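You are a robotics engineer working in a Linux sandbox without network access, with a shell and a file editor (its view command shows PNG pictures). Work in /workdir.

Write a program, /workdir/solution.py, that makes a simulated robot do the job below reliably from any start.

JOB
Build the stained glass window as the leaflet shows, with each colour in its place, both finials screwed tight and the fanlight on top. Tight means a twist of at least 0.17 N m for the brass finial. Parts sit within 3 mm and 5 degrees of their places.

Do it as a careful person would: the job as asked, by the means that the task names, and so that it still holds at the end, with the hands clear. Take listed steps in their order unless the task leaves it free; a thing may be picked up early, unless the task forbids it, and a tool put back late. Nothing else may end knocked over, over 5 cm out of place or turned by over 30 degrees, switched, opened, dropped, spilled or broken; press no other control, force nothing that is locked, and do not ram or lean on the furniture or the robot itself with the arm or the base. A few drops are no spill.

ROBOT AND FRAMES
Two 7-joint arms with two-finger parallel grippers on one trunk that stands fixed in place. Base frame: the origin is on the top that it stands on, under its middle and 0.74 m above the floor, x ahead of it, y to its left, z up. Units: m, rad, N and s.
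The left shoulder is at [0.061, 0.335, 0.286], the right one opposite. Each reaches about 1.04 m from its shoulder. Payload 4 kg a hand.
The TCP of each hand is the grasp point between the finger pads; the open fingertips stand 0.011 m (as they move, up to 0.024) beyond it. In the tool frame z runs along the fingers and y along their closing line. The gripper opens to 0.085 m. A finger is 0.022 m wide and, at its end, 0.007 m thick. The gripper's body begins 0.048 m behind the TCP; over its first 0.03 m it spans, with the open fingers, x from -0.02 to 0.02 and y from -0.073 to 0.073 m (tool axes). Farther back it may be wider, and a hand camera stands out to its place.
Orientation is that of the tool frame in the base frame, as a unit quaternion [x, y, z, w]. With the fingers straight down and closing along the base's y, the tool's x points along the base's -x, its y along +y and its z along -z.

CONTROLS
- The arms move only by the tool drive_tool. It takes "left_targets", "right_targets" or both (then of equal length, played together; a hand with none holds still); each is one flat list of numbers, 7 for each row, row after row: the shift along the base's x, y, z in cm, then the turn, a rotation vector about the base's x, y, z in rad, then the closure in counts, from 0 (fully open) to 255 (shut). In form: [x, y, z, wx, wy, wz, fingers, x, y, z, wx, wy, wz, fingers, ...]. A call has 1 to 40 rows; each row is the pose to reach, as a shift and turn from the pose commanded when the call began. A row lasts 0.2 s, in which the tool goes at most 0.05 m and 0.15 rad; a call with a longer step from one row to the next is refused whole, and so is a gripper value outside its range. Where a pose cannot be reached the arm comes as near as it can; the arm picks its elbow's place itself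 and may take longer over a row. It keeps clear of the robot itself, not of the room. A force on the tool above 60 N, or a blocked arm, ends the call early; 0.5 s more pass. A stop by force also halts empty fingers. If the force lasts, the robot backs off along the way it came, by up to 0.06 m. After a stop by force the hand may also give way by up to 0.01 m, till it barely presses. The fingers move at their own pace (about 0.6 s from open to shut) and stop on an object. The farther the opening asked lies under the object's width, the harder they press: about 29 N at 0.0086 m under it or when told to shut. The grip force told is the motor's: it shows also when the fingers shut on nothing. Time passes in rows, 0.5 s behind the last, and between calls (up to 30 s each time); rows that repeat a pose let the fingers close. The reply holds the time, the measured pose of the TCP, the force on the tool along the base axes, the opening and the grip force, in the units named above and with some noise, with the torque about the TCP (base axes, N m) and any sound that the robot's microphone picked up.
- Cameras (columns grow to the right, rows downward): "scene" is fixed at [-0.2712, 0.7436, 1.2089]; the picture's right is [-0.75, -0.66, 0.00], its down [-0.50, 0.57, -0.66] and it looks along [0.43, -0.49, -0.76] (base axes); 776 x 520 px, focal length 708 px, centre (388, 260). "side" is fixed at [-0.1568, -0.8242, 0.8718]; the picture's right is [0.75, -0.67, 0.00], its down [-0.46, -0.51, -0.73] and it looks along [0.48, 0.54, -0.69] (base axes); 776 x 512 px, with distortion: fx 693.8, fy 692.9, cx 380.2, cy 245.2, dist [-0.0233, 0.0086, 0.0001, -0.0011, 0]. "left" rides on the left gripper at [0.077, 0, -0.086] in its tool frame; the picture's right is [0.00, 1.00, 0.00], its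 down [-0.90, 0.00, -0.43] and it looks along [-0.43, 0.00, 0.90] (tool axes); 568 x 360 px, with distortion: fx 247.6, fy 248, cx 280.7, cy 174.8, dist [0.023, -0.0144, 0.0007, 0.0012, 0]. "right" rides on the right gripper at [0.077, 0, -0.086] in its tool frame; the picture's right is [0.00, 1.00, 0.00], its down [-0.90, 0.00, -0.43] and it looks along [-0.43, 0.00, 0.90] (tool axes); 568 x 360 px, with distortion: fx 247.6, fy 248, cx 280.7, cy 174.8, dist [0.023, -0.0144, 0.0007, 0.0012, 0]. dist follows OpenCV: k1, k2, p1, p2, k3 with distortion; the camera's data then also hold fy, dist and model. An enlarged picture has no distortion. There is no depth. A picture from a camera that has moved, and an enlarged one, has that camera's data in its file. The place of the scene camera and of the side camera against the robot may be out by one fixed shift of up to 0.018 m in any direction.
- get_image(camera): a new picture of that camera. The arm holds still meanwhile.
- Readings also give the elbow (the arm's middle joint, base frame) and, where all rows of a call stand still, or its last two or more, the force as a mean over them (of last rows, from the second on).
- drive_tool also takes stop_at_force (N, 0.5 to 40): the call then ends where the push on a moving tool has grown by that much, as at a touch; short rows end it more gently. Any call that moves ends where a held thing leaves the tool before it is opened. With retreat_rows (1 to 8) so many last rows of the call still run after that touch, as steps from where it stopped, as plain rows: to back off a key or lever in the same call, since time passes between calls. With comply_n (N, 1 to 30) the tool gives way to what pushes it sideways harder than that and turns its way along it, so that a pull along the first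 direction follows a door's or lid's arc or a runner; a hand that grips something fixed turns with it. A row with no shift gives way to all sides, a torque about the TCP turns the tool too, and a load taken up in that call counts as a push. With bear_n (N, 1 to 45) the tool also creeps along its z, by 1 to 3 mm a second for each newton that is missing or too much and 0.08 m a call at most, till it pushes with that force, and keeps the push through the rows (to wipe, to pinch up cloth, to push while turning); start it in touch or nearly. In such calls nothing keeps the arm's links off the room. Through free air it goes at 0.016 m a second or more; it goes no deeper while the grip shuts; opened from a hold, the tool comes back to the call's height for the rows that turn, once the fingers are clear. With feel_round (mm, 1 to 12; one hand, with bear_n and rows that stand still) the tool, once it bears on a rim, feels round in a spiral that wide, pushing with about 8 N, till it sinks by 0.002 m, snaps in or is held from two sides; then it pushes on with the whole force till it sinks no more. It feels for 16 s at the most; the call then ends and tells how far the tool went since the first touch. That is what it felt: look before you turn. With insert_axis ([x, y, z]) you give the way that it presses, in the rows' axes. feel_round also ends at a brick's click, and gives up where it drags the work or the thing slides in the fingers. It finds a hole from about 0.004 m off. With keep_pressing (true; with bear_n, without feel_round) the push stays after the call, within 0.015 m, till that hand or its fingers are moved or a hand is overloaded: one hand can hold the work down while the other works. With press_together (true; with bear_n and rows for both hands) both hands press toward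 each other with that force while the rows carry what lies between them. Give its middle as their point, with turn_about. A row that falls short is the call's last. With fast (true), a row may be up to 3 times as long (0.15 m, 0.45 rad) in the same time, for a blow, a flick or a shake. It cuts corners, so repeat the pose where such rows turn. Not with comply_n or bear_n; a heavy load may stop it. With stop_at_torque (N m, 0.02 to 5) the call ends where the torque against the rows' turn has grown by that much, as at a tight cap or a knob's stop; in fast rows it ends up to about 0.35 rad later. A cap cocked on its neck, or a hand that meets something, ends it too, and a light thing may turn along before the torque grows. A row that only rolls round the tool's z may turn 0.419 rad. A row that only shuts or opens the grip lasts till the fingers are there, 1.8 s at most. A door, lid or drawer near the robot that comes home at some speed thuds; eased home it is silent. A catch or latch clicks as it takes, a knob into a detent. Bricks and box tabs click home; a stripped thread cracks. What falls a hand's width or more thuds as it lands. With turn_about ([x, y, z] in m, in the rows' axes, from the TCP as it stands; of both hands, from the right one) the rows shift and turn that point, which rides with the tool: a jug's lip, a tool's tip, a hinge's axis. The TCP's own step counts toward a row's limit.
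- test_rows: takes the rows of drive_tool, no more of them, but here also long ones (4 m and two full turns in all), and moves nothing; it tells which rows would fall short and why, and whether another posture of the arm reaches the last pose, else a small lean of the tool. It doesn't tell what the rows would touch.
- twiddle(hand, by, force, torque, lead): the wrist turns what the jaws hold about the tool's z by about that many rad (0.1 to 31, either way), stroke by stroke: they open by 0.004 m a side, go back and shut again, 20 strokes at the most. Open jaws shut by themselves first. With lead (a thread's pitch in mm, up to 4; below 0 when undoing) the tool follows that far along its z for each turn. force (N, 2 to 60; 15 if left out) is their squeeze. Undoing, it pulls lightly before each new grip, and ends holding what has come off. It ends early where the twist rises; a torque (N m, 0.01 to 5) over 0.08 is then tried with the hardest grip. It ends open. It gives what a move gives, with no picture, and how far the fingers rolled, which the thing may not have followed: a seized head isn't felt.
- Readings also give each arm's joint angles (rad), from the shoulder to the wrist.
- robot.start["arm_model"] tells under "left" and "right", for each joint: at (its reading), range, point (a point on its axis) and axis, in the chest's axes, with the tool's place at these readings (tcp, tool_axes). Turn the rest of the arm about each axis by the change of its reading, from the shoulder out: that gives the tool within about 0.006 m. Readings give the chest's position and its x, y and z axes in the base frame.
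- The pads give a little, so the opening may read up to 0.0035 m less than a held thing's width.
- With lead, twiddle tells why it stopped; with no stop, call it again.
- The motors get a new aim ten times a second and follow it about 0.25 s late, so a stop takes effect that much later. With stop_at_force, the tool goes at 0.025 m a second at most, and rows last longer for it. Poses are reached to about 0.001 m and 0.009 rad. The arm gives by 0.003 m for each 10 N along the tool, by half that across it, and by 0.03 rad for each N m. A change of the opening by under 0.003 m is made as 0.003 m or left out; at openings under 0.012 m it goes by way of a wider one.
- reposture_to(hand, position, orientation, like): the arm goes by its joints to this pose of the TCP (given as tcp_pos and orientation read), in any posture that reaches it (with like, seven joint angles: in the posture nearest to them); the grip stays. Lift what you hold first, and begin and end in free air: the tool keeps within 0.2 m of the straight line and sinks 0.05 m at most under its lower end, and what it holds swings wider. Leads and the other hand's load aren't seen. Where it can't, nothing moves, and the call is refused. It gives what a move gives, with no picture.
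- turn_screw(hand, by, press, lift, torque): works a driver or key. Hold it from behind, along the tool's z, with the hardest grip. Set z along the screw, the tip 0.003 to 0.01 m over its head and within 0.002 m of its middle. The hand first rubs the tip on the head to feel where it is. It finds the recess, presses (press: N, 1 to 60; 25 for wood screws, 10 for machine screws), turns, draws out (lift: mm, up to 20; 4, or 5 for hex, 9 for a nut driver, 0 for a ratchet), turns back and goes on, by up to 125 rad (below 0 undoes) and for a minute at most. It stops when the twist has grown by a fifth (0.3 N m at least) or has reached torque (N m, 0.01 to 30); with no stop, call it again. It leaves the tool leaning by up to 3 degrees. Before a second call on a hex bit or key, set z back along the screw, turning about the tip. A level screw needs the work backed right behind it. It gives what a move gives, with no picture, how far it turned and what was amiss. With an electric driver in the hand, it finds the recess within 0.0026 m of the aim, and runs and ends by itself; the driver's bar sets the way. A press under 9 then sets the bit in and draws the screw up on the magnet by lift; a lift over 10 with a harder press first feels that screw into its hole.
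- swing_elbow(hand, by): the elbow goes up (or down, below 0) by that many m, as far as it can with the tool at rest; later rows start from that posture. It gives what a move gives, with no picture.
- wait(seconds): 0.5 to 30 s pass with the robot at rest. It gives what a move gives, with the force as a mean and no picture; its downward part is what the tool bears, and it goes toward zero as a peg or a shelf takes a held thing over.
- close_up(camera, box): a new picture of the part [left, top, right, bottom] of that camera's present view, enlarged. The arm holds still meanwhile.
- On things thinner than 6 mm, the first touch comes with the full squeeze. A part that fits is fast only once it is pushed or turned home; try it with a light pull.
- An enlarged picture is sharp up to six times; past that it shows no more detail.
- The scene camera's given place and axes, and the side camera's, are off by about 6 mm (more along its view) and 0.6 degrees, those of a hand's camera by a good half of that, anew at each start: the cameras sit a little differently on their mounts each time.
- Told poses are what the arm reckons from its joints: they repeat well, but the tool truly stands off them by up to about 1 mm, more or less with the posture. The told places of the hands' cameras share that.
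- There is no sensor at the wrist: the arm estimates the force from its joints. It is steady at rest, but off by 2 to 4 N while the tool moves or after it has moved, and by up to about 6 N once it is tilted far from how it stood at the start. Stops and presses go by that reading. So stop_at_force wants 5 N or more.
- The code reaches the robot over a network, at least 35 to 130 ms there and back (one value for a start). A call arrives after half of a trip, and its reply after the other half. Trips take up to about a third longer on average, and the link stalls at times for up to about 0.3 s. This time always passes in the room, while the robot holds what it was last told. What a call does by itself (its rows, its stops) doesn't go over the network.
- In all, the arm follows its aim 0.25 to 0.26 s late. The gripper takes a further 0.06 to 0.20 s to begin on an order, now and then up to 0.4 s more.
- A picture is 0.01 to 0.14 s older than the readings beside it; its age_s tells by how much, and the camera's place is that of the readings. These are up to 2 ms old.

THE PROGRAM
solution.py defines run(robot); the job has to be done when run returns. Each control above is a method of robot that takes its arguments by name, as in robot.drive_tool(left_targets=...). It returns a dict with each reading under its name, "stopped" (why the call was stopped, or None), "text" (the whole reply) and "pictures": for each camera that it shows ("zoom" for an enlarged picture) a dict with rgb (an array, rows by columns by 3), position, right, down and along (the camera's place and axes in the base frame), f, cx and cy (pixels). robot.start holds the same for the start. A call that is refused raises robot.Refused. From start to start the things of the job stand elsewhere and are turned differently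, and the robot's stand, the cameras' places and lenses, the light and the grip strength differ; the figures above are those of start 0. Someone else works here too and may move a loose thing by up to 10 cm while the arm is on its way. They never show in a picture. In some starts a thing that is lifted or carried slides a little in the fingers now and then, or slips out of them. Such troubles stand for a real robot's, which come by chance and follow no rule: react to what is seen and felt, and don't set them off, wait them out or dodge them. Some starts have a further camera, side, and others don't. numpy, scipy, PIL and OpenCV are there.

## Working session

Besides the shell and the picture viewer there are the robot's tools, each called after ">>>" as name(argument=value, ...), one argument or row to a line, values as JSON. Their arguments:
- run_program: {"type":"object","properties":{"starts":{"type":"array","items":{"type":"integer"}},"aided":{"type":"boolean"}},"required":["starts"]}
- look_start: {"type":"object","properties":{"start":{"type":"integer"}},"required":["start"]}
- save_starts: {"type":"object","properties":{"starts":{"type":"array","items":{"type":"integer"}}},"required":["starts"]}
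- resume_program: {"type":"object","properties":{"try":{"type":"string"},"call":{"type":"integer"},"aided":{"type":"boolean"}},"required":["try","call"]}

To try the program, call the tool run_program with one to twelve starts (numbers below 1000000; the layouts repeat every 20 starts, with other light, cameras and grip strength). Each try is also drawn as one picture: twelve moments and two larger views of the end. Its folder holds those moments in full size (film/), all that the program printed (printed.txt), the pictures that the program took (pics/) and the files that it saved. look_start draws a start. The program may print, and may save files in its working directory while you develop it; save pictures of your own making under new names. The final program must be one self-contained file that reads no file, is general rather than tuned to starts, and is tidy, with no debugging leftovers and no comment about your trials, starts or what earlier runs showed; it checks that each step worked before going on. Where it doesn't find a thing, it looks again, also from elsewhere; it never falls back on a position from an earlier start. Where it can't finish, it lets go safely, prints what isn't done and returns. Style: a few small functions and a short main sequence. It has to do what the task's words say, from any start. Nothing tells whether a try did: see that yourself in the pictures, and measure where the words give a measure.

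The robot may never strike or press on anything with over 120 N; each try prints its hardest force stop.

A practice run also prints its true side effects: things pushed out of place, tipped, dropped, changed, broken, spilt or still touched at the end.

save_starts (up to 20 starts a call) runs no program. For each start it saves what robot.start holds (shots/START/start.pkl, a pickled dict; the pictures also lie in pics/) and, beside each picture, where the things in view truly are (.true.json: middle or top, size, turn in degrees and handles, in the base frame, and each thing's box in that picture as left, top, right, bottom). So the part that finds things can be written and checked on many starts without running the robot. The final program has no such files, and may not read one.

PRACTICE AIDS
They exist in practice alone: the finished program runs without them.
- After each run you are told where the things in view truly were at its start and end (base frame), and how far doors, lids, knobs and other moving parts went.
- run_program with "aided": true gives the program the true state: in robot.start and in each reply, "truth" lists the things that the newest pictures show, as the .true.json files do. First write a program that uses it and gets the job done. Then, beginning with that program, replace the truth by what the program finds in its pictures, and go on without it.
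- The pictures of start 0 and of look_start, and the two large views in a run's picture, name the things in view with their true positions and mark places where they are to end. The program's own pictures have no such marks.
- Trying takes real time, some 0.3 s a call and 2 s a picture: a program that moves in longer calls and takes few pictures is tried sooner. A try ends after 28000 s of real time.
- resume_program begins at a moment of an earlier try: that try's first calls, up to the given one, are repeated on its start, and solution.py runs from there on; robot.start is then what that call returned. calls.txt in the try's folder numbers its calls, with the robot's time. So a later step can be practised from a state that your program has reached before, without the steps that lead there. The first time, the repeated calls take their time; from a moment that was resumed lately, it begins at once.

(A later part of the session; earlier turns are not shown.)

```bash
cd /workdir && cat src/3_search.py src/4_arm.py
```

```text
# ---------------------------------------------------------------- finding parts

CELL, GRID_LOW, GRID_SIZE = 4.0, np.array([70.0, -640.0, -2.0]), np.array([168, 300, 58])
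LYING = {"bar": [turn(x=90), turn(y=90)], "pane": [turn(y=90)], "fanlight": [turn(y=90)],
         "rail": [turn(y=90)], "finial": [turn(x=90)]}
# Hues are the logarithms of red over green and of green over blue, less those of the table top.
HUES = {"red": (0.95, -0.1), "yellow": (0.15, 0.45), "green": (-0.45, 0.3), "blue": (0.05, -0.9),
        "wood": (0.35, 0.0), "holder": (-0.27, -0.28), "shade": (0.03, 0.04)}


def colours(view):
    """Per pixel, against the table top: by how much it is darker, and its hue."""
    spots = np.mgrid[150:560:15, -540:440:15, 0:1].reshape(3, -1).T
    spots = view.project(spots[view.shows(spots)])[0]
    light, hues = view.logs[..., 2], view.logs[..., :2] - view.logs[..., 1:]
    return np.percentile(sample(light, spots), 60) - light, hues - np.percentile(sample(hues, spots), 80, axis=0)


def tones(view):
    """Per pixel: whether it is as dark as a part, whether it is brass, and how much it counts."""
    darkness, hues = colours(view)
    dark = np.clip((darkness - 0.5) / 0.25, 0, 1)
    shadow = dark * ((norm(hues - HUES["holder"], axis=2) < 0.25) | (norm(hues - HUES["shade"], axis=2) < 0.11))
    dark = cv2.dilate(dark - shadow, np.ones((3, 3)))
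    brass = np.clip(np.minimum(hues[..., 1] - 0.1, hues[..., 1] - hues[..., 0]) / 0.14, 0, 1)
    return np.uint8(np.dstack([dark, brass, np.maximum(1 - 0.6 * shadow, dark)]) * 255) * (1 - view.masked[..., None])


def level_of(view, image, level):
    """An image of a view, laid on one level of the grid."""
    cells = shift(*GRID_LOW) @ [[0, CELL, 0], [CELL, 0, 0], [0, 0, CELL * level], [0, 0, 1]]
    return np.float32(cv2.warpPerspective(image, view.lens @ inv(view.pose)[:3] @ cells, tuple(GRID_SIZE[1::-1]),
                                          flags=cv2.INTER_LINEAR | cv2.WARP_INVERSE_MAP))


def filling(votes):
    """From summed tones, how surely cells are filled by something dark, and by brass."""
    dark, brass, counted = np.moveaxis(votes, -1, 0) / 255
    return np.exp(0.5 * (dark - counted)) * np.clip(dark / 3, 0, 1) ** 2, (brass / np.maximum(counted, 3)) ** 2


class Space:
    """Cells over the table, each with how well several views agree that a part fills it."""

    def __init__(self, views):
        self.views, self.random = views, np.random.default_rng(0)
        images = [tones(view) for view in views]
        ground = sum(level_of(view, image, 0.5) for view, image in zip(views, images))
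        bright = ground[..., 0] < 0.4 * ground[..., 2]
        xs, ys = (np.flatnonzero(bright.mean(1 - k) > 0.45)[[0, -1]] * CELL + GRID_LOW[k] for k in (0, 1))
        self.table = box(xs, ys, (0,))
        images = [image * view.draw([self.table])[..., None] for view, image in zip(views, images)]
        levels = (sum(level_of(view, image, level) for view, image in zip(views, images)) for level in range(GRID_SIZE[2]))
        self.cells = np.argwhere(np.dstack([np.maximum(*filling(votes)) > 0.1 for votes in levels])[1:-1, 1:-1, 1:-1]) + 1
        self.points = self.cells * CELL + GRID_LOW
        self.pixels = [np.int16(np.rint(view.project(self.points)[0].clip(-9, 9999))) for view in views]
        self.votes = np.array([sample(image, pixels) for image, pixels in zip(images, self.pixels)])

    def explain(self, part):
        """Takes back the votes of the pixels that a known part accounts for."""
        for view, votes, pixels in zip(self.views, self.votes, self.pixels):
            votes[sample(cv2.dilate(view.draw(part.solids()), np.ones((5, 5))), pixels) > 0] = 0

    def candidates(self, kind, count):
        """Parts of a kind at the different places where they fill the cells best."""
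        field = np.zeros(GRID_SIZE, np.float32)
        field[tuple(self.cells.T)] = filling(self.votes.sum(0, dtype=np.float32))[kind == "finial"]
        for _ in range(count):
            if (field > 0.3).any():
                part = Part(kind, self.search(kind, field))
                field[tuple(self.cells[part.shape.distance(carry(inv(part.pose), self.points)) < 4].T)] = 0
                yield part

    def search(self, kind, field):
        """The pose in which a part that lies low enough to rest on something fills a field best."""
        shape, random, loose, count = SHAPES[kind], self.random, kind in LYING, 8000
        points = random.uniform(shape.corners.min(0) - 10, shape.corners.max(0) + 10, (count, 3))
        distance = shape.distance(points)
        body, shell = points[distance < -1][:80] - shape.middle, points[(distance > 5) & (distance < 10)][:80] - shape.middle
        rests = Rotation.from_matrix([pose[:3, :3] for pose in [np.eye(4)] + LYING.get(kind, [])])
        turns = Rotation.from_rotvec(random.normal(0, 0.6, (count, 3)) * (random.random((count, 1)) < 0.3 * loose)) \
            * Rotation.from_euler("z", random.uniform(0, 2 * np.pi, count)) * rests[random.integers(len(rests), size=count)]
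        middles = random.choice(np.argwhere(field > 0.3), count) * CELL + GRID_LOW - turns.apply(random.choice(body, count))
        for spread in (12, 9, 6, 4, 3, 2, 1.5, 1, 0):
            if not loose:
                middles[:, 2] = shape.middle[2]
            spots = np.float32(np.r_[body, shell] / CELL) @ np.float32(turns.inv().as_matrix())
            spots += (middles - GRID_LOW)[:, None] / CELL + 0.5
            index = np.int16(spots).clip(0, np.int16(GRID_SIZE - 1))
            filled = field[index[..., 0], index[..., 1], index[..., 2]]
            scores = filled[:, :len(body)].mean(1) - 0.8 * filled[:, len(body):].mean(1)
            scores -= np.clip((index[:, :len(body), 2].min(1) * CELL - 42) / 100, 0, 0.3)
            best = np.repeat(np.argsort(-scores)[:15 + int(12 * spread)], 12)
            noise = random.normal(0, spread / 2, (len(best), 6)) * (np.arange(len(best)) % 12 > 0)[:, None]
            middles = middles[best] + noise[:, :3]
            turns = Rotation.from_rotvec(noise[:, 3:] * (loose, loose, 1) / shape.radius) * turns[best]
        return pose_of(middles[0], turns[0]) @ shift(*-shape.middle)


def about_middle(part, turns):
    return [part.pose @ shift(*part.shape.middle) @ change @ shift(*-part.shape.middle) for change in turns]


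def twins(part, step=90):
    """The poses in which a part is just as it is now; those of a round one in steps of so many degrees."""
    flips = (0, 90, 180, 270) if part.kind == "pane" else (0,)
    spins = range(0, 360, step if part.kind == "finial" else 180)
    return about_middle(part, [turn(x=flip) @ turn(z=spin) for flip in flips for spin in spins])


def straighten(part):
    """Of its twin poses, gives a part the most upright one that has its x axis level and ahead, above the table."""
    pose = max(twins(part, 5), key=lambda pose: pose[2, 2] - abs(pose[2, 0]) + 0.3 * pose[0, 0] * (pose[2, 2] > 0.7))
    if part.kind == "fanlight" and part.bearer is None and pose[2, 2] > 0.9:      # it stands on its straight edge
        pose = pose @ shift(z=FOOT) @ turn(x=-np.degrees(np.arctan2(pose[2, 1], pose[2, 2]))) @ shift(z=-FOOT)
    part.put(shift(z=max(-Part(part.kind, pose).bottom, 0)) @ pose, part.bearer)


def guesses(part):
    """Poses of a part that look much alike from afar."""
    if part.kind == "finial":
        lying = [turn(z=yaw) @ turn(x=90) for yaw in range(0, 360, 30)]
        spots = [part.middle] + [(*part.middle[:2], 12.5)] * int(15 < part.middle[2] < 32)
        return [part.pose] + [shift(*spot) @ pose @ shift(*-part.shape.middle) for spot in spots for pose in [np.eye(4)] + lying]
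    if part.kind == "rail":
        level = np.degrees(np.arctan2(part.pose[2, 0], part.pose[2, 2]))
        return about_middle(part, [turn(y=level + roll) for roll in (0, 30, -30, 90, -90)])
    if part.kind == "bar":
        poses = about_middle(part, [turn(x=end) @ turn(z=roll) for end in (0, 180) for roll in (0, 45, 90)])
        return [pose for pose in poses if pose[2, 2] > -0.7]
    return [part.pose @ turn(y=lean) for lean in ((0, 8, -8) if part.kind == "fanlight" else (0,))]


def oddness(part):
    """How much it speaks against a pose that it is sunk into the table, or that a loose finial would topple from it."""
    return max(-2 - part.bottom, 0) / 30 + 0.1 * (part.kind == "finial" and part.bearer is None and 0.2 < part.pose[2, 2] < 0.993)


def best_fit(part, poses, views, others, slack, rounds=1, **options):
    """Fits a part from each of several poses and keeps the best outcome; returns how well it agrees."""
    results = []
    for _ in range(rounds):
        for pose in poses:
            part.put(pose, part.bearer)
            results.append((fit(part, views, others, slack, **options) - oddness(part), part.pose))
        results.sort(key=lambda result: -result[0])
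        poses = [pose for _, pose in results[:3]]
    part.put(poses[0], part.bearer)
    return results[0][0]


def slid_along(part, views, others):
    """The pose in which a part agrees best with the views when it is shifted along itself."""
    length, masks = np.eye(3)[np.ptp(part.shape.corners, axis=0).argmax()], [view.hidden(part, others) for view in views]
    slid = [part.pose @ shift(*way * length) for way in np.arange(-0.6, 0.6, 2 / part.shape.radius) * part.shape.radius]
    return max([part.pose] + slid, key=lambda pose: agreement(Part(part.kind, pose), views, masks))


def grooves(pose, views, masks):
    """From -1 to 1, how well the views show dark lines where a bar in this pose has its grooves."""
    dark = []
    for (view, hidden), face in itertools.product(zip(views, masks), (pose, pose @ turn(z=180))):
        left, middle, right = (view.project(carry(face, [(x, 9, z) for z in range(40, 170, 4)]))[0] for x in (-6.3, 0, 6.3))
        shown = (sample(hidden, middle) == 0) & (norm(left - right, axis=1) > 6) & (carry(inv(face), view.pose[:3, 3])[1] > 9)
        red = view.rgb[..., 0]
        dark += list((sample(red, middle) < 0.88 * np.minimum(sample(red, left), sample(red, right)))[shown])
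    return (2 * sum(dark) - len(dark)) / (len(dark) + 20)


def identify(part, views, others):
    """Settles how a loose part lies, from a rough pose; returns how well that agrees with the views."""
    views = [view for view in views if view.shows(carry(part.pose, part.shape.edges)).mean() > 0.3]
    slack, quality = (5, 5, 5, 10, 10, 0.01 if part.kind == "finial" else 10), 0.0
    for _ in range(3 * (len(views) > 1)):
        before = quality
        straighten(part)
        poses = [shift(z=max(-Part(part.kind, pose).bottom, 0)) @ pose for pose in guesses(part)]
        poses += [shift(z=-drop) @ part.pose for drop in (8, 16) if part.bearer]
        quality = best_fit(part, poses, views, others, slack, rounds=1 + (part.kind == "finial"))
        if quality > 0.3:
            best_fit(part, [shift(z=z) @ slid for slid in [slid_along(part, views, others)] for z in (0, 5, -5)], views, others, slack)
            quality = best_fit(part, [slid_along(part, views, others)], views, others, slack, reach=3)
        if not max(0.3, before + 0.02) < quality < 0.75:
            break
    if part.kind == "bar":
        masks = [view.hidden(part, others) for view in views]
        part.put(max(about_middle(part, (turn(), turn(z=90))), key=lambda pose: grooves(pose, views, masks)), part.bearer)
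    straighten(part)
    return quality + 0.15 * (part.kind == "finial")      # the gleam of brass blots out some of its outline


def rests(part, others):
    """Whether a part is low enough to lie on the table or in a holder, or else touches something."""
    return part.bottom < 35 or any(separation(part, other) < 3 for other in others)


def overlap(part, other):
    return (other.shape.distance(carry(inv(other.pose) @ part.pose, part.shape.edges)) < 1).mean() > 0.15


def find_parts(views, known, wanted):
    """Finds so many loose parts of each kind as are wanted, the clearest first."""
    space, found = Space(views), []
    for part in known:
        space.explain(part)
    for needed in (0.7, 0.6, 0.55, 0.5, 0.4):
        for kind in ("bar", "rail", "fanlight", "pane", "finial"):
            missing = wanted[kind] - sum(part.kind == kind for part in found)
            seen = list(space.candidates(kind, missing and missing + 2))
            if kind == "pane":      # seen from above, a lying one fills a whole block of cells
                seen += [Part(kind, flat.pose @ shift(-25, 0, 11) @ turn(y=90)) for flat in space.candidates("lying pane", min(missing, 2))]
            rated = [(identify(part, views, known + found), part) for part in seen]
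            for quality, part in sorted(rated, key=lambda entry: -entry[0]):
                if missing and quality > needed and rests(part, known) and not any(overlap(part, other) for other in known + found):
                    missing -= 1
                    found.append(part)
                    space.explain(part)
    for part in found:
        identify(part, views, known + found)
    return found


def glass_colour(pane, views, others):
    """The colour of a pane, from the views in which its face shows."""
    face = carry(pane.pose, np.mgrid[0:1, -13:14:2, 18:40:2].reshape(3, -1).T)
    votes = np.zeros(len(HUES))
    for view in views:
        eye = view.pose[:3, 3]
        facing = abs(np.cos(np.radians(angle(pane.middle - eye, pane.pose[:3, 0]))))
        if facing > 0.25 and view.shows(face).any():
            nearer = [part for part in others if part.kind in LYING and norm(part.middle - eye) < norm(pane.middle - eye) - 10]
            pixels = view.project(face)[0]
            hues = sample(colours(view)[1], pixels)[sample(view.hidden(pane, nearer), pixels) == 0]
            votes += facing * np.bincount(norm(hues[:, None] - list(HUES.values()), axis=2).argmin(1), minlength=len(HUES))
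    return list(HUES)[votes[:4].argmax()] if votes[:4].max() > 5 else None


# ---------------------------------------------------------------- arms

WRIST = (0, 0, -310)      # in the tool frame


class Mishap(Exception):
    """Something isn't as expected, and the table has to be looked over anew."""


def hand_pose(position, yaw, pitch=0.0):
    """Fingers down, then leaned away from the camera by pitch; at yaw 0 the camera is on the robot's side."""
    return shift(*position) @ turn(z=yaw) @ turn(y=180 - pitch)


def fingertip(width):
    """How far the fingertips stand beyond the TCP at an opening."""
    return 24 - 13 * (width / 85) ** 2


def fingers(width, margin=0.0):
    """The moving solids of a gripper in its tool frame."""
    inner, tip, solids = width / 2, fingertip(width), []
    for side in (-1, 1):
        def cut(z, x, near, far):
            return box(x + margin, (side * (near - margin / 3), side * (far + margin)), (z,))
        solids += [np.vstack([cut(tip + margin / 3, 11, inner, inner + 7), cut(tip - 40, 11, inner, inner + 15)]),
                   np.vstack([cut(tip - 40, 11, inner, inner + 15), cut(tip - 54, 19.5, inner, inner + 22),
                              cut(-60, 19.5, inner / 3, 55 + inner / 3), cut(-78, 19.5, 0, 65 + inner / 5)])]
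    return solids


@functools.cache
def hand_shape(width):
    """A gripper at an opening, with its camera and the wrist behind it."""
    camera = np.vstack([carry(shift(77, 0, -86) @ turn(y=-25.5), box(26, 26, (-32, 3))), box((30, 40), 15, (-135, -120))])
    return Shape(*fingers(width), box(20, 36, (-78, -48)), lathe((39, -78), (39, -140)),
                 lathe((48, -140), (60, -370)), camera, spacing=6)


def hand_at(pose, width):
    return Part("hand", pose, shape=hand_shape(round(width)))


class Arm:
    def __init__(self, robot, name):
        self.robot, self.name, self.side = robot, name, 1 if name == "left" else -1
        self.shoulder = np.array([61.0, 335.0 * self.side, 286.0])
        self.camera_error, self.closure, self.held = np.eye(4), 0, None
        self.read(robot.start)
        self.aim = self.pose

    def read(self, reply):
        position, orientation = (reply[f"{self.name}_{key}"] for key in ("tcp_pos", "orientation"))
        self.pose = pose_of(1000 * np.array(position), Rotation.from_quat(orientation))
        self.width, self.joints = 1000 * reply[self.name + "_grip_width"], reply[self.name + "_joint angles"]
        self.elbow = 1000 * np.array(reply[self.name + "_elbow"])
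        return reply

    def rows(self, poses):
        steps = [gap(self.aim, pose) for pose in poses]
        return {self.name + "_targets": [float(n) for way, spin in steps for n in (*way / 10, *spin, self.closure)]}

    def posture(self, pose):
        """For a pose: how far the wrist is from the shoulder, its bearing, and how far the hand is wound on."""
        wrist = carry(pose, WRIST) - self.shoulder
        bearing = np.degrees(np.arctan2(wrist[1], wrist[0]))
        return norm(wrist), bearing, (np.degrees(np.arctan2(-pose[0, 1], pose[1, 1])) - bearing) % 360

    def may_reach(self, pose):
        """Whether a pose is in reach with the elbow up, and not so far across that the arm must dodge the trunk."""
        distance, bearing, winding = self.posture(pose)
        return 240 < distance < 740 and 5 < winding < 350 and bearing * self.side > -70

    def way(self, start, goal, height, upright=False):
        """Up to a height, across and down, with the hand turning the way round that the wrist allows."""
        first, last = (shift(z=max(height - pose[2, 3], 0)) @ pose for pose in (start, goal))
        yaw = sum(self.posture(last)[1:]) - sum(self.posture(first)[1:])
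        half = Rotation.from_euler("z", yaw / 2, degrees=True)
        way, spin = gap(turned(first, half), turned(last, half.inv()))
        middle = shift(*way / 2) @ turned(first, Rotation.from_rotvec(spin / 2) * half)
        if upright:
            middle = turned(middle, Rotation.align_vectors([(0, 0, -1)], [middle[:3, 2]])[0])
        return [first, *[middle] * int(upright or abs(yaw) > 150), last, goal]

    def reaches(self, *path):
        for stride in (1, 1.5, 2.2, 3.3, 5, 8):
            poses = [pose for a, b in zip((self.aim, *path), path) for pose in between(a, b, 40 * stride, 0.13 * stride)]
            if len(poses) <= 40:
                break
        try:
            return "every row is in reach" in self.robot.test_rows(**self.rows(poses))["text"]
        except self.robot.Refused:
            return False

    def move(self, goal, **options):
        """Goes straight to a pose; tells whether something stopped it on the way."""
        poses = between(self.aim, goal, 40, 0.13)
        reply = self.read(self.robot.drive_tool(**self.rows(poses), **options))
        short = bool(reply["stopped"] or "out of reach" in reply["text"])
        self.aim = self.pose if short else goal
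        if self.held and self.width < 2:
            raise Mishap(f"the {self.held} slipped out of the fingers")
        return short

    def touch(self, goal, force=7):
        """Goes gently toward a pose; tells whether it met something."""
        return self.move(goal, stop_at_force=force)

    def feel(self, goal, within):
        """Like touch, but tries on where it stops early, as one stop alone can be a jolt in the force reading."""
        return self.touch(goal) and (norm(gap(self.pose, goal)[0]) < within or self.touch(goal))

    def follow(self, *path):
        for pose in path:
            way, spin = gap(self.aim, pose)
            if (norm(way) > 0.2 or norm(spin) > 0.002) and self.move(pose) and self.touch(pose, 10):
                raise Mishap(f"the {self.name} arm was held up on its way")

    def open(self, width):
        """Sets the opening; 0 grips."""
        self.closure = max(round(255 - 3 * width), 0)
        self.read(self.robot.drive_tool(**self.rows([self.aim])))

    def twiddle(self, by, torque):
        """Screws in what is between the fingers; returns why it stopped."""
        reply = self.read(self.robot.twiddle(hand=self.name, by=by, force=15, torque=torque, lead=1.0))
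        self.aim = self.pose
        return reply["stopped"] or ""

    def park(self):
        """Rises and stands aside with the elbow up, over the table if laden; tells whether it got there."""
        rest = hand_pose((400, 300 * self.side, 450) if self.held else (300, 620 * self.side, 430), 180)
        for via in (self.aim[:2, 3], (480, 200 * self.side), (480, 420 * self.side)):
            if norm(gap(self.pose, rest)[0]) > 10:
                self.move(shift(*via - self.aim[:2, 3], max(rest[2, 3] - self.aim[2, 3], 0)) @ self.aim)
                with contextlib.suppress(self.robot.Refused):
                    reply = self.read(self.robot.reposture_to(
                        hand=self.name, position=(rest[:3, 3] / 1000).tolist(), like=[-0.6, 0.2, 0.0, 1.25, 0.0, 1.7, 0.8],
                        orientation=Rotation.from_matrix(rest[:3, :3]).as_quat().tolist()))
                    self.aim = self.pose if reply["stopped"] else rest
        return norm(gap(self.pose, rest)[0]) <= 10

    def raise_elbow(self):
        """Brings the elbow back over the line from shoulder to wrist, where the forearm is clear of everything."""
        normal = np.cross(self.elbow - self.shoulder, carry(self.pose, WRIST) - self.shoulder)
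        if abs(normal[2]) > 0.4 * norm(normal):
            with contextlib.suppress(self.robot.Refused):
                self.read(self.robot.swing_elbow(hand=self.name, by=0.3))

    def is_wound_up(self):
        """Whether the upper arm's joints have drifted round."""
        return abs(self.joints[0]) > 2 or abs(self.joints[2]) > 1.5

    def look(self):
        return View(self.robot.get_image(camera=self.name)["pictures"][self.name], self)
```

```bash
cd /workdir && cat src/5_bench.py
```

```text
# ---------------------------------------------------------------- the table

PATTERN = (("red", "blue", "blue", "red"), ("yellow", "green", "green", "yellow"), ("blue", "red", "red", "blue"))
ROBOT = Shape(lathe((65, 0), (65, 700)), *[lathe(*rings, y=y) + (60, 0, 0) for y in (-335, 335)
                                           for rings in (((50, 0), (50, 200)), ((75, 200), (75, 360)))], spacing=12)
HOLDERS = {"bar": Shape(box(14, 14, (0, 22)), spacing=8), "pane": Shape(box(8, 40, (0, 18)), spacing=8),
           "fanlight": Shape(box(8, 70, (0, 16)), spacing=8)}


def places(frame):
    """The parts of the finished window, in the leaflet's order."""
    spots = [("bar", PITCH * k, 6, None) for k in (-1, 0, 1)]
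    spots += [("pane", PITCH * (k - 1.5), SILL_TOP + 50 * row, colour)
              for row, panes in enumerate(PATTERN) for k, colour in enumerate(panes)]
    spots += [("rail", 0, POST_TOP, None), *[("finial", POST_Y * s, RAIL_TOP, None) for s in (-1, 1)],
              ("fanlight", 0, RAIL_TOP, None)]
    return [Part(kind, shift(0, y, z), frame, colour) for kind, y, z, colour in spots]


class Bench:
    """What is known of the table: the frame, the parts built in, the loose ones and the things around."""

    def __init__(self, robot):
        self.arms = [Arm(robot, name) for name in ("left", "right")]
        self.frame, self.leaflet = Part("frame", np.eye(4)), None
        self.open_places, self.built, self.loose = places(self.frame), [], []
        self.tried, self.overview = [], []      # the plans tried for the next place; the last survey's views while they hold
        self.fixtures = [Part("robot", np.eye(4), shape=ROBOT), Part("slab", np.eye(4), self.frame)]

    def other(self, arm):
        return self.arms[arm is self.arms[0]]

    def in_sight(self, arm):
        """What may spoil an outline in an arm's pictures."""
        other = self.other(arm)
        return list(filter(None, [self.frame, self.leaflet, *self.built, *self.loose, other.held and hand_at(other.pose, other.width)]))

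    def clear(self, arm, bodies, margin, apart_from=None):
        """Whether the bodies all keep a margin from the table and the things on it."""
        things = [thing for thing in self.in_sight(arm) + self.fixtures if thing is not apart_from]
        return all(body.bottom > min(margin, 0.5) and all(separation(body, thing) > margin for thing in things) for body in bodies)

    def accept(self, place):
        """Notes that a place is filled."""
        self.loose = [part for part in self.loose if part is not self.tried[-1].part]
        self.open_places.remove(place)
        self.built.append(place)
        self.tried.clear()

    def withdraw(self, arm):
        """Parks an arm, after a step aside where the rising hand might catch under something."""
        for margin, step in itertools.product((8, 2), np.array([(0, 0), (12, 0), (-12, 0), (0, 12), (0, -12)])):
            if self.clear(arm, (hand_at(shift(*step, z) @ arm.aim, arm.width) for z in range(0, 250, 20)), margin, arm.held):
                arm.follow(shift(*step) @ arm.aim)
                break
        return arm.park()

    def use(self, arm):
        """Makes an arm ready, and gets the other one out of the way unless it holds something out."""
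        if not self.other(arm).held:
            self.withdraw(self.other(arm))
        if arm.is_wound_up():
            self.withdraw(arm)

    def routes(self, arm, start, goal, width, load=None):
        """The clear ways for a hand from one pose to another, the lowest first; load is a part and its pose in the hand."""
        def keeps(poses, margin):
            bodies = (body for pose in poses for body in [hand_at(pose, width)] + ([Part(load[0].kind, pose @ load[1])] if load else []))
            return self.clear(arm, bodies, margin, load and load[0])

        margins = [margin for margin in (20, 8, 3) if keeps((start, goal), margin + 2)][:2] or [-2]
        detours = (False, True) if min(-start[2, 2], -goal[2, 2]) < 0.95 else (False,)
        for margin, upright, height in itertools.product(margins, detours, [0, *np.arange(max(start[2, 3], goal[2, 3]), 470, 30)]):
            path = arm.way(start, goal, height, upright)
            if keeps([pose for a, b in zip([start] + path, path) for pose in between(a, b, 25, 0.2)], margin):
                yield path

    def go(self, arm, goal, *onward):
        """Takes a hand, with what it holds, to a pose from which it can reach onward; tells whether there is a way."""
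        for path in self.routes(arm, arm.aim, goal, arm.width, arm.held and (arm.held, arm.held.local)):
            if arm.reaches(*path, *onward):
                for pose in (pose for a, b in zip([arm.aim] + path, path) for pose in between(a, b, 200, 0.9)):
                    arm.follow(pose)
                    arm.raise_elbow()
                return True
        return False

    def travel(self, arm, goal, *onward):
        """Goes to a pose, if need be from a fresh posture."""
        if arm.is_wound_up():
            self.withdraw(arm)
        if not (self.go(arm, goal, *onward) or self.withdraw(arm) and self.go(arm, goal, *onward)):
            raise Mishap(f"the {arm.name} arm has no clear way")


def sweep(arm, stray):
    """Pictures of an arm's half of the table, from places that stray from the usual ones by so many mm."""
    views, random = [], np.random.default_rng(stray)
    for k, y in enumerate(np.linspace(470 if arm.side > 0 else 570, 30, 9)):
        spot = np.array([(340, 220 if y < 230 else 150, 540)[k % 3], y * arm.side, 390]) + random.uniform(-1, 1, 3) * (stray, stray, 0)
        pose = hand_pose(spot, 180 - 90 * arm.side + random.uniform(-stray, stray) / 2, -15)
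        if arm.reaches(pose):
            arm.follow(pose)
            views.append(arm.look())
    arm.park()
    return views


def line_up(arm, views):
    """Shifts a hand's camera sideways until its open fingers show as each other's mirror image."""
    def shade(points):
        pixels = np.mean([view.project(carry(view.hand, points))[0] for view in views], axis=0, dtype=np.float32)
        return cv2.remap(ground, pixels[None], None, cv2.INTER_LINEAR)

    ground = np.max([view.rgb.mean(2, dtype=np.float32) for view in views], axis=0)
    ground, spots = np.minimum(ground, 0.8 * np.median(ground)), np.mgrid[11:12, 25:75:0.5, -8:12].reshape(3, -1).T
    off = min(np.arange(-10, 10, 0.2), key=lambda y: np.abs(shade(spots + (0, y, 0)) - shade(spots * (1, -1, 1) + (0, y, 0))).mean())
    arm.camera_error = arm.camera_error @ shift(x=-off)


def calibrate(arm, frame, views):
    """Looks at the empty frame from all round, which tells how the hand's camera really sits."""
    arm.follow(hand_pose(frame.pose[:3, 3] + (0, 100 * arm.side, 390), 180 - 90 * arm.side))
    for yaw, x, y in ((90, 100, -50), (90, -80, -50), (180, 40, 0), (270, -80, 50), (270, 100, 50)):
        arm.follow(hand_pose(frame.pose[:3, 3] + (x, y * arm.side, 290), 180 + (yaw - 180) * arm.side))
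        views.append(arm.look())
    arm.park()
    own = [view for view in views if view.arm is arm]
    for reach in (9, 5, 4):
        line_up(arm, own)
        quality = fit(frame, own, [], (5, 5, 0.1, 0.02, 0.02, 2), reach=reach, arm=arm)
    return quality


def find_leaflet(views, frame):
    """Of the dark patches that might be the leaflet's drawings, takes those with white paper round them."""
    def darkness(drawings):
        sheet = carry(drawings.pose @ turn(y=30), np.mgrid[0:1, -200:201:20, 20:290:20].reshape(3, -1).T)
        return np.median([1, *np.concatenate([sample(shade, view.project(sheet[view.shows(sheet)])[0]) for view, shade in zip(views, shades)])])

    space, shades = Space(views), [colours(view)[0] for view in views]
    space.explain(frame)
    rated = [(darkness(drawings) + 0.02 * k, Part("leaflet", drawings.pose)) for k, drawings in enumerate(space.candidates("drawings", 6))]
    return min(rated, key=lambda entry: entry[0], default=(0, None))[1]


def find_frame(bench, views):
    """Finds the frame and the leaflet anew."""
    space = Space(views)
    poses = [frame.pose @ turn(z=180 * (frame.pose[0, 0] < 0)) for _ in range(3) for frame in space.candidates("frame", 2)]
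    if not poses or best_fit(bench.frame, poses, views, bench.built, (5, 5, 0.1, 0.02, 0.02, 2), reach=12) < 0.2 or \
            not bench.built and min(calibrate(arm, bench.frame, views) for arm in bench.arms) < 0.6:
        raise Mishap("the frame is not found")
    bench.leaflet = find_leaflet(views, bench.frame)
    if not bench.leaflet:
        raise Mishap("the leaflet is not found")


def sits(bench, place, views, needed):
    """Whether the views show a part sitting in a place, with the needed share of its outline."""
    seen = Part(place.kind, place.local, bench.frame)
    quality = fit(seen, views, [bench.frame, *bench.built], (0.5, 0.5, 3, 1, 1, 0.3), reach=4)
    off = seen.middle - place.middle
    return quality > needed and norm(off[:2]) < 3 and -6 < off[2] < 3      # it can't sit too low, but may seem to from above


def survey(bench, stray):
    """Looks the table over and brings up to date where the loose parts are."""
    views = bench.overview = [view for arm in bench.arms for view in sweep(arm, stray)]
    if not bench.leaflet or fit(bench.frame, views, bench.built, (3, 3, 0.1, 0.02, 0.02, 1)) < 0.5:
        find_frame(bench, views)
    if bench.tried and bench.open_places[0].kind != "finial" and sits(bench, bench.open_places[0], views, 0.6):
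        bench.accept(bench.open_places[0])
    known = [bench.frame, bench.leaflet, *bench.built]
    kept = [part for part in bench.loose if part.bearer is None and identify(part, views, known + bench.loose) > 0.6]
    wanted = Counter(place.kind for place in bench.open_places) - Counter(part.kind for part in kept)
    bench.loose = kept + find_parts(views, known + kept, wanted)
    for part in bench.loose:
        if part.kind == "pane":
            part.colour = glass_colour(part, views, bench.loose)
        if part.kind in HOLDERS and part.pose[2, 2] > 0.98 and part.bottom > 2 and not bench.built and part not in kept:
            bench.fixtures.append(Part("holder", shift(z=-part.pose[2, 3]) @ part.pose, shape=HOLDERS[part.kind]))
```

```bash
cd /workdir && cat src/6_plan.py
```

```text
# ---------------------------------------------------------------- choosing a grip

# contact: where the pads meet the part, as a tool frame in its axes; width: the part's there; opening: the fingers' beforehand
Grip = namedtuple("Grip", "contact width opening")
# hand: the pose that takes the part; held: the part's pose in that hand; goal: the pose that the part is brought to
Plan = namedtuple("Plan", "arm part grip hand held goal purpose")
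HOVER = shift(z=-70)
ENTRY = {"bar": SILL_TOP, "pane": POST_TOP, "rail": 206, "finial": 204, "fanlight": 204}      # where a part meets its place


def grips(width, spots, leans, across=np.eye(4), slack=16):
    """Grips at (y, z) spots of a part, leaned about the closing line, which is the x axis of across."""
    return [Grip(shift(0, *spot) @ across @ turn(x=lean * sign) @ hand_pose((0, 0, 0), yaw), width, min(width + slack, 85))
            for lean in leans for spot in spots for sign in {1, -1 if lean else 1} for yaw in (90, 270)]


SIDEWAYS = (90, 70, 110)
BUILDING = {"bar": grips(18, [(0, 152)], (0, 15)), "pane": grips(6, [(0, 38)], (0, 15, 30, 45, 55)),
            "rail": grips(24, [(y, 15) for y in (0, 30, -30, 60, -60)], (0,)), "finial": grips(24, [(0, 18)], (0,)),
            "fanlight": grips(6, [(y, 68) for y in (0, 25, -25)], (0, 15), slack=40)}
ENDWISE = [grip for askew, aside, way in itertools.product((0, 20, -20, 40, -40), (0, 5, -5), (90, -90))
           for grip in grips(39, [(0, 19.6)], (0,), turn(x=way) @ turn(z=90 + askew) @ shift(y=aside), slack=12)]
FALLEN = {"bar": [grip for across in (np.eye(4), turn(z=90)) for grip in grips(18, [(0, z) for z in (90, 65, 40, 125, 155)], SIDEWAYS, across)],
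          "pane": grips(50, [(0, 13)], SIDEWAYS + (130, 145), turn(z=90)), "finial": grips(24, [(0, 18)], SIDEWAYS + (125, 135, 55, 150, 165)) + ENDWISE,
          "rail": [grip for a in (90, -90) for grip in grips(24, [(65, 12), (-65, 12)], (0, 20), turn(y=a))],
          "fanlight": [grip for a in (90, -90) for grip in grips(74, [(56, 37), (-56, 37)], (0, 25), turn(y=a))]}
RAISING = grips(24, [(0, 18)], (45, 35, 55))      # from these a lying finial can be stood up
LAID = {"finial": [shift(z=12) @ turn(x=-90), shift(z=12) @ turn(x=90), shift(z=25) @ turn(x=130)],
        "bar": [shift(y=-90 * way, z=9) @ turn(x=-90 * way) @ turn(z=roll) for way in (-1, 1) for roll in (0, 90)]}


def grasp(grip, depth=12.0):
    """A part's pose in a hand whose fingertips reach so far past the contact."""
    return inv(grip.contact @ shift(z=depth - fingertip(grip.width)))


def take(part, pose, grip, tilt):
    """The hand's pose for a grip, and the part's pose in that hand; None where the fingers can't get at it.

    On the table the fingers close along a line with the given tilt, and turn the part square to it.
    """
    if part.kind == "fanlight" and part.bearer is None and pose[2, 2] > 0.97:      # the closing fingers stand it up
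        pose = turned(pose, Rotation.align_vectors([(0, 0, 1)], [pose[:3, 2]])[0])
    contact, depth = pose @ grip.contact, 12.0
    if part.bearer is None:
        closing = contact[:3, 1]
        if abs(closing[2]) > 0.6 or contact[2, 2] > -0.5:
            return None
        contact = turned(contact, Rotation.align_vectors([closing * (1, 1, 0)], [closing])[0]) @ turn(x=tilt)
        room = contact[2, 3] - np.abs(contact[2, :2]) @ (11, grip.width / 2 + 10) - part.bottom - 1
        depth = min(depth, room / -contact[2, 2])
    return (contact @ shift(z=depth - fingertip(grip.width)), grasp(grip, depth)) if depth > 1 else None


def free_spots(bench, arm):
    """Places on the bare table beside the frame."""
    return [carry(bench.frame.pose, (x, y * arm.side, 0)) for x in (130, -120, 195) for y in (60, -30, 130)]


def release_pose(bench, arm, place, grip):
    """The lowest pose over its place to which a pane can be brought; from there it slides down its grooves."""
    for rise in range(0, int(POST_TOP - 20 - place.local[2, 3]), 5):
        if bench.clear(arm, [hand_at(place.pose @ shift(z=rise) @ inv(grasp(grip)), grip.opening)], 1):
            return place.pose @ shift(z=rise)


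def held_out(arm, grip, kind, meeting):
    """The pose in which one hand offers a part to the other, both leaning toward their own sides."""
    giving, taking = grip.contact[:3, 2], BUILDING[kind][0].contact[:3, 2]
    rotation = Rotation.align_vectors([(0, 0, -1), (0, -arm.side, 0)], [giving + taking, giving - taking])[0]
    return pose_of(meeting, rotation) @ shift(*-BUILDING[kind][0].contact[:3, 3])


def can_be_taken_over(bench, plan):
    """Whether the other hand can get at a part where it is held out."""
    taker, giving = bench.other(plan.arm), hand_at(plan.goal @ inv(plan.held), plan.grip.width)
    hands = ((plan.goal @ inv(grasp(grip)), grip.opening) for grip in BUILDING[plan.part.kind])
    return any(taker.may_reach(hand) and taker.may_reach(hand @ HOVER) and separation(hand_at(hand, width), giving) > 6 for hand, width in hands)


def to_build(bench, arm, place):
    """Grips that build a part in, each with the poses that the part may be brought to."""
    if place.kind != "pane":
        return [(grip, [place.pose], "build") for grip in BUILDING[place.kind]]
    found = [(grip, [release_pose(bench, arm, place, grip)], "build") for grip in BUILDING["pane"]]
    return sorted((option for option in found if option[1][0] is not None), key=lambda option: option[1][0][2, 3])


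def to_raise(bench, arm, place):
    """Grips by which a lying finial is stood up, or any other lying part is offered to the other hand."""
    if place.kind == "finial":
        goals = [shift(*spot) @ turn(z=yaw) for spot in free_spots(bench, arm) for yaw in (0, 90, 180, 270)]
        return [(grip, goals, "set down") for grip in RAISING]
    meetings = carry(bench.frame.pose, [(150, 0, 200), (150, 0, 300), (60, 0, 360)])
    return [(grip, [held_out(arm, grip, place.kind, meeting)], "hand over") for meeting in meetings for grip in FALLEN[place.kind]]


def to_move(bench, arm, place):
    """Grips by which a part that lies badly is laid on a free spot."""
    return [(grip, [shift(*spot) @ turn(z=90 - 90 * arm.side) @ pose for spot in free_spots(bench, arm)], "set down")
            for pose in LAID.get(place.kind, []) for grip in FALLEN[place.kind]]


def free_arms(bench, parts):
    """The arms that hold nothing, the one on the parts' side first."""
    return sorted((arm for arm in bench.arms if not arm.held), key=lambda arm: -arm.side * sum(part.middle[1] for part in parts))


def can_take(bench, arm, part, grip, hand, margin=1.5):
    """Whether a hand has room, with a margin, to come to a part and close on it."""
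    if not (arm.may_reach(hand) and arm.may_reach(hand @ HOVER)):
        return False
    bodies = [hand_at(hand @ shift(z=-back), grip.opening) for back in (0, 20, 45, 70)] + [hand_at(hand, grip.width)]
    return bench.clear(arm, bodies, margin, part) and separation(bodies[0], part) >= 1


def can_bring(bench, plan):
    """Whether the hand and the part have room where it is brought."""
    arm, part, last = plan.arm, plan.part, plan.goal @ inv(plan.held)
    if not arm.may_reach(last):
        return False
    if plan.purpose != "build" and not bench.clear(arm, [hand_at(pose, plan.grip.opening) for pose in (last, last @ HOVER)], 15, part):
        return False
    if plan.purpose in ("set down", "hand over") and not bench.clear(arm, [Part(part.kind, shift(z=5) @ plan.goal)], 25):
        return False
    return plan.purpose != "hand over" or can_be_taken_over(bench, plan)


def effort(plan):
    """A measure of how far a plan turns the hand, and how near it takes the wrist to its stops."""
    last = plan.goal @ inv(plan.held)
    return np.degrees(norm(gap(plan.hand, last)[1])) + sum(4 * max(abs(plan.arm.posture(pose)[2] - 175) - 100, 0) for pose in (plan.hand, last))


def carries(bench, place, parts, tight=False):
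    """The ways of carrying one of the parts nearer to a place, the most direct ones first.

    In a tight spot the fingers barely open, and may brush something.
    """
    stages = [(1, (0,), to_build), *itertools.product([None], ((0,), (20, -20)), (to_build, to_raise, to_move))]
    for (poses, tilts, options), arm in itertools.product(stages, free_arms(bench, parts)):      # at first a part keeps its facing
        for (grip, goals, purpose), part in itertools.product(options(bench, arm, place), parts):
            grip = grip._replace(opening=grip.width + 8) if tight else grip
            taken = filter(None, (take(part, pose, grip, tilt) for pose in twins(part, 30)[:poses] for tilt in tilts))
            taken = [(hand, held) for hand, held in taken if can_take(bench, arm, part, grip, hand, -4 if tight else 1.5)]
            for goal in goals:
                yield from sorted((Plan(arm, part, grip, hand, held, goal, purpose) for hand, held in taken), key=effort)


def drags(bench, parts):
    """The ways of drawing a flat-lying part toward a free spot, with the shut fingertips on its top."""
    for part in (part for part in parts if part.kind != "finial"):
        top, grip = np.array([*part.middle[:2], carry(part.pose, part.shape.corners)[:, 2].max() + 8]), Grip(None, 0, 0)
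        ways = sorted(((spot - top)[:2] for arm in bench.arms for spot in free_spots(bench, arm) if top[2] < 45), key=norm)
        for arm, (x, y), yaw in itertools.product(free_arms(bench, [part]), (way / norm(way) for way in ways), (90, 270, 180)):
            hand = shift(*top) @ turn(-15 * y, 15 * x) @ hand_pose((0, 0, fingertip(0)), yaw)
            if can_take(bench, arm, part, grip, hand) and \
                    all(bench.clear(arm, [Part(part.kind, shift(far * x, far * y, 5) @ part.pose)], far / 4, part) for far in (20, 55)):
                yield Plan(arm, part, grip, hand, inv(hand) @ part.pose, shift(55 * x, 55 * y) @ part.pose, "drag")


def in_reach(bench, plan):
    """Whether the arm, from where it is, has a way to the part and on with it."""
    arm, part, last = plan.arm, plan.part, plan.goal @ inv(plan.held)
    bench.use(arm)
    lifted, over = shift(z=40) @ plan.hand, shift(z=max(ENTRY[part.kind] - plan.goal[2, 3], 0) * (plan.purpose == "build") + 30) @ last
    coming = next(bench.routes(arm, arm.aim, plan.hand @ HOVER, plan.grip.opening), None)
    going = coming and next(bench.routes(arm, lifted, over, plan.grip.width, None if part.bearer else (part, plan.held)), None)
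    return bool(going) and arm.reaches(*coming, plan.hand, lifted, *going, last, last @ shift(z=-40))


def first_plan(bench, place, parts):
    """The best plan with room and reach.

    Where the first few are out of reach, the arms take a fresh posture. Failing any, the part is drawn out
    into the open; then a way that failed twice will do, and last a tight spot.
    """
    def failures(plan):
        return sum(norm(gap(old.hand, plan.hand)[0]) < 15 and angle(old.hand[:3, 2], plan.hand[:3, 2]) < 8 for old in bench.tried)

    usual = itertools.tee(carries(bench, place, parts), 3)
    for plans, allowed, count in ((usual[0], 1, 12), (usual[1], 1, 150), (drags(bench, parts), 1, 30),
                                  (usual[2], 99, 50), (carries(bench, place, parts, tight=True), 2, 100)):
        for plan in itertools.islice((plan for plan in plans if failures(plan) <= allowed and can_bring(bench, plan)), count):
            if in_reach(bench, plan):
                return plan
        for arm in free_arms(bench, parts):
            bench.withdraw(arm)
    raise Mishap(f"no {place} is found within reach")
```

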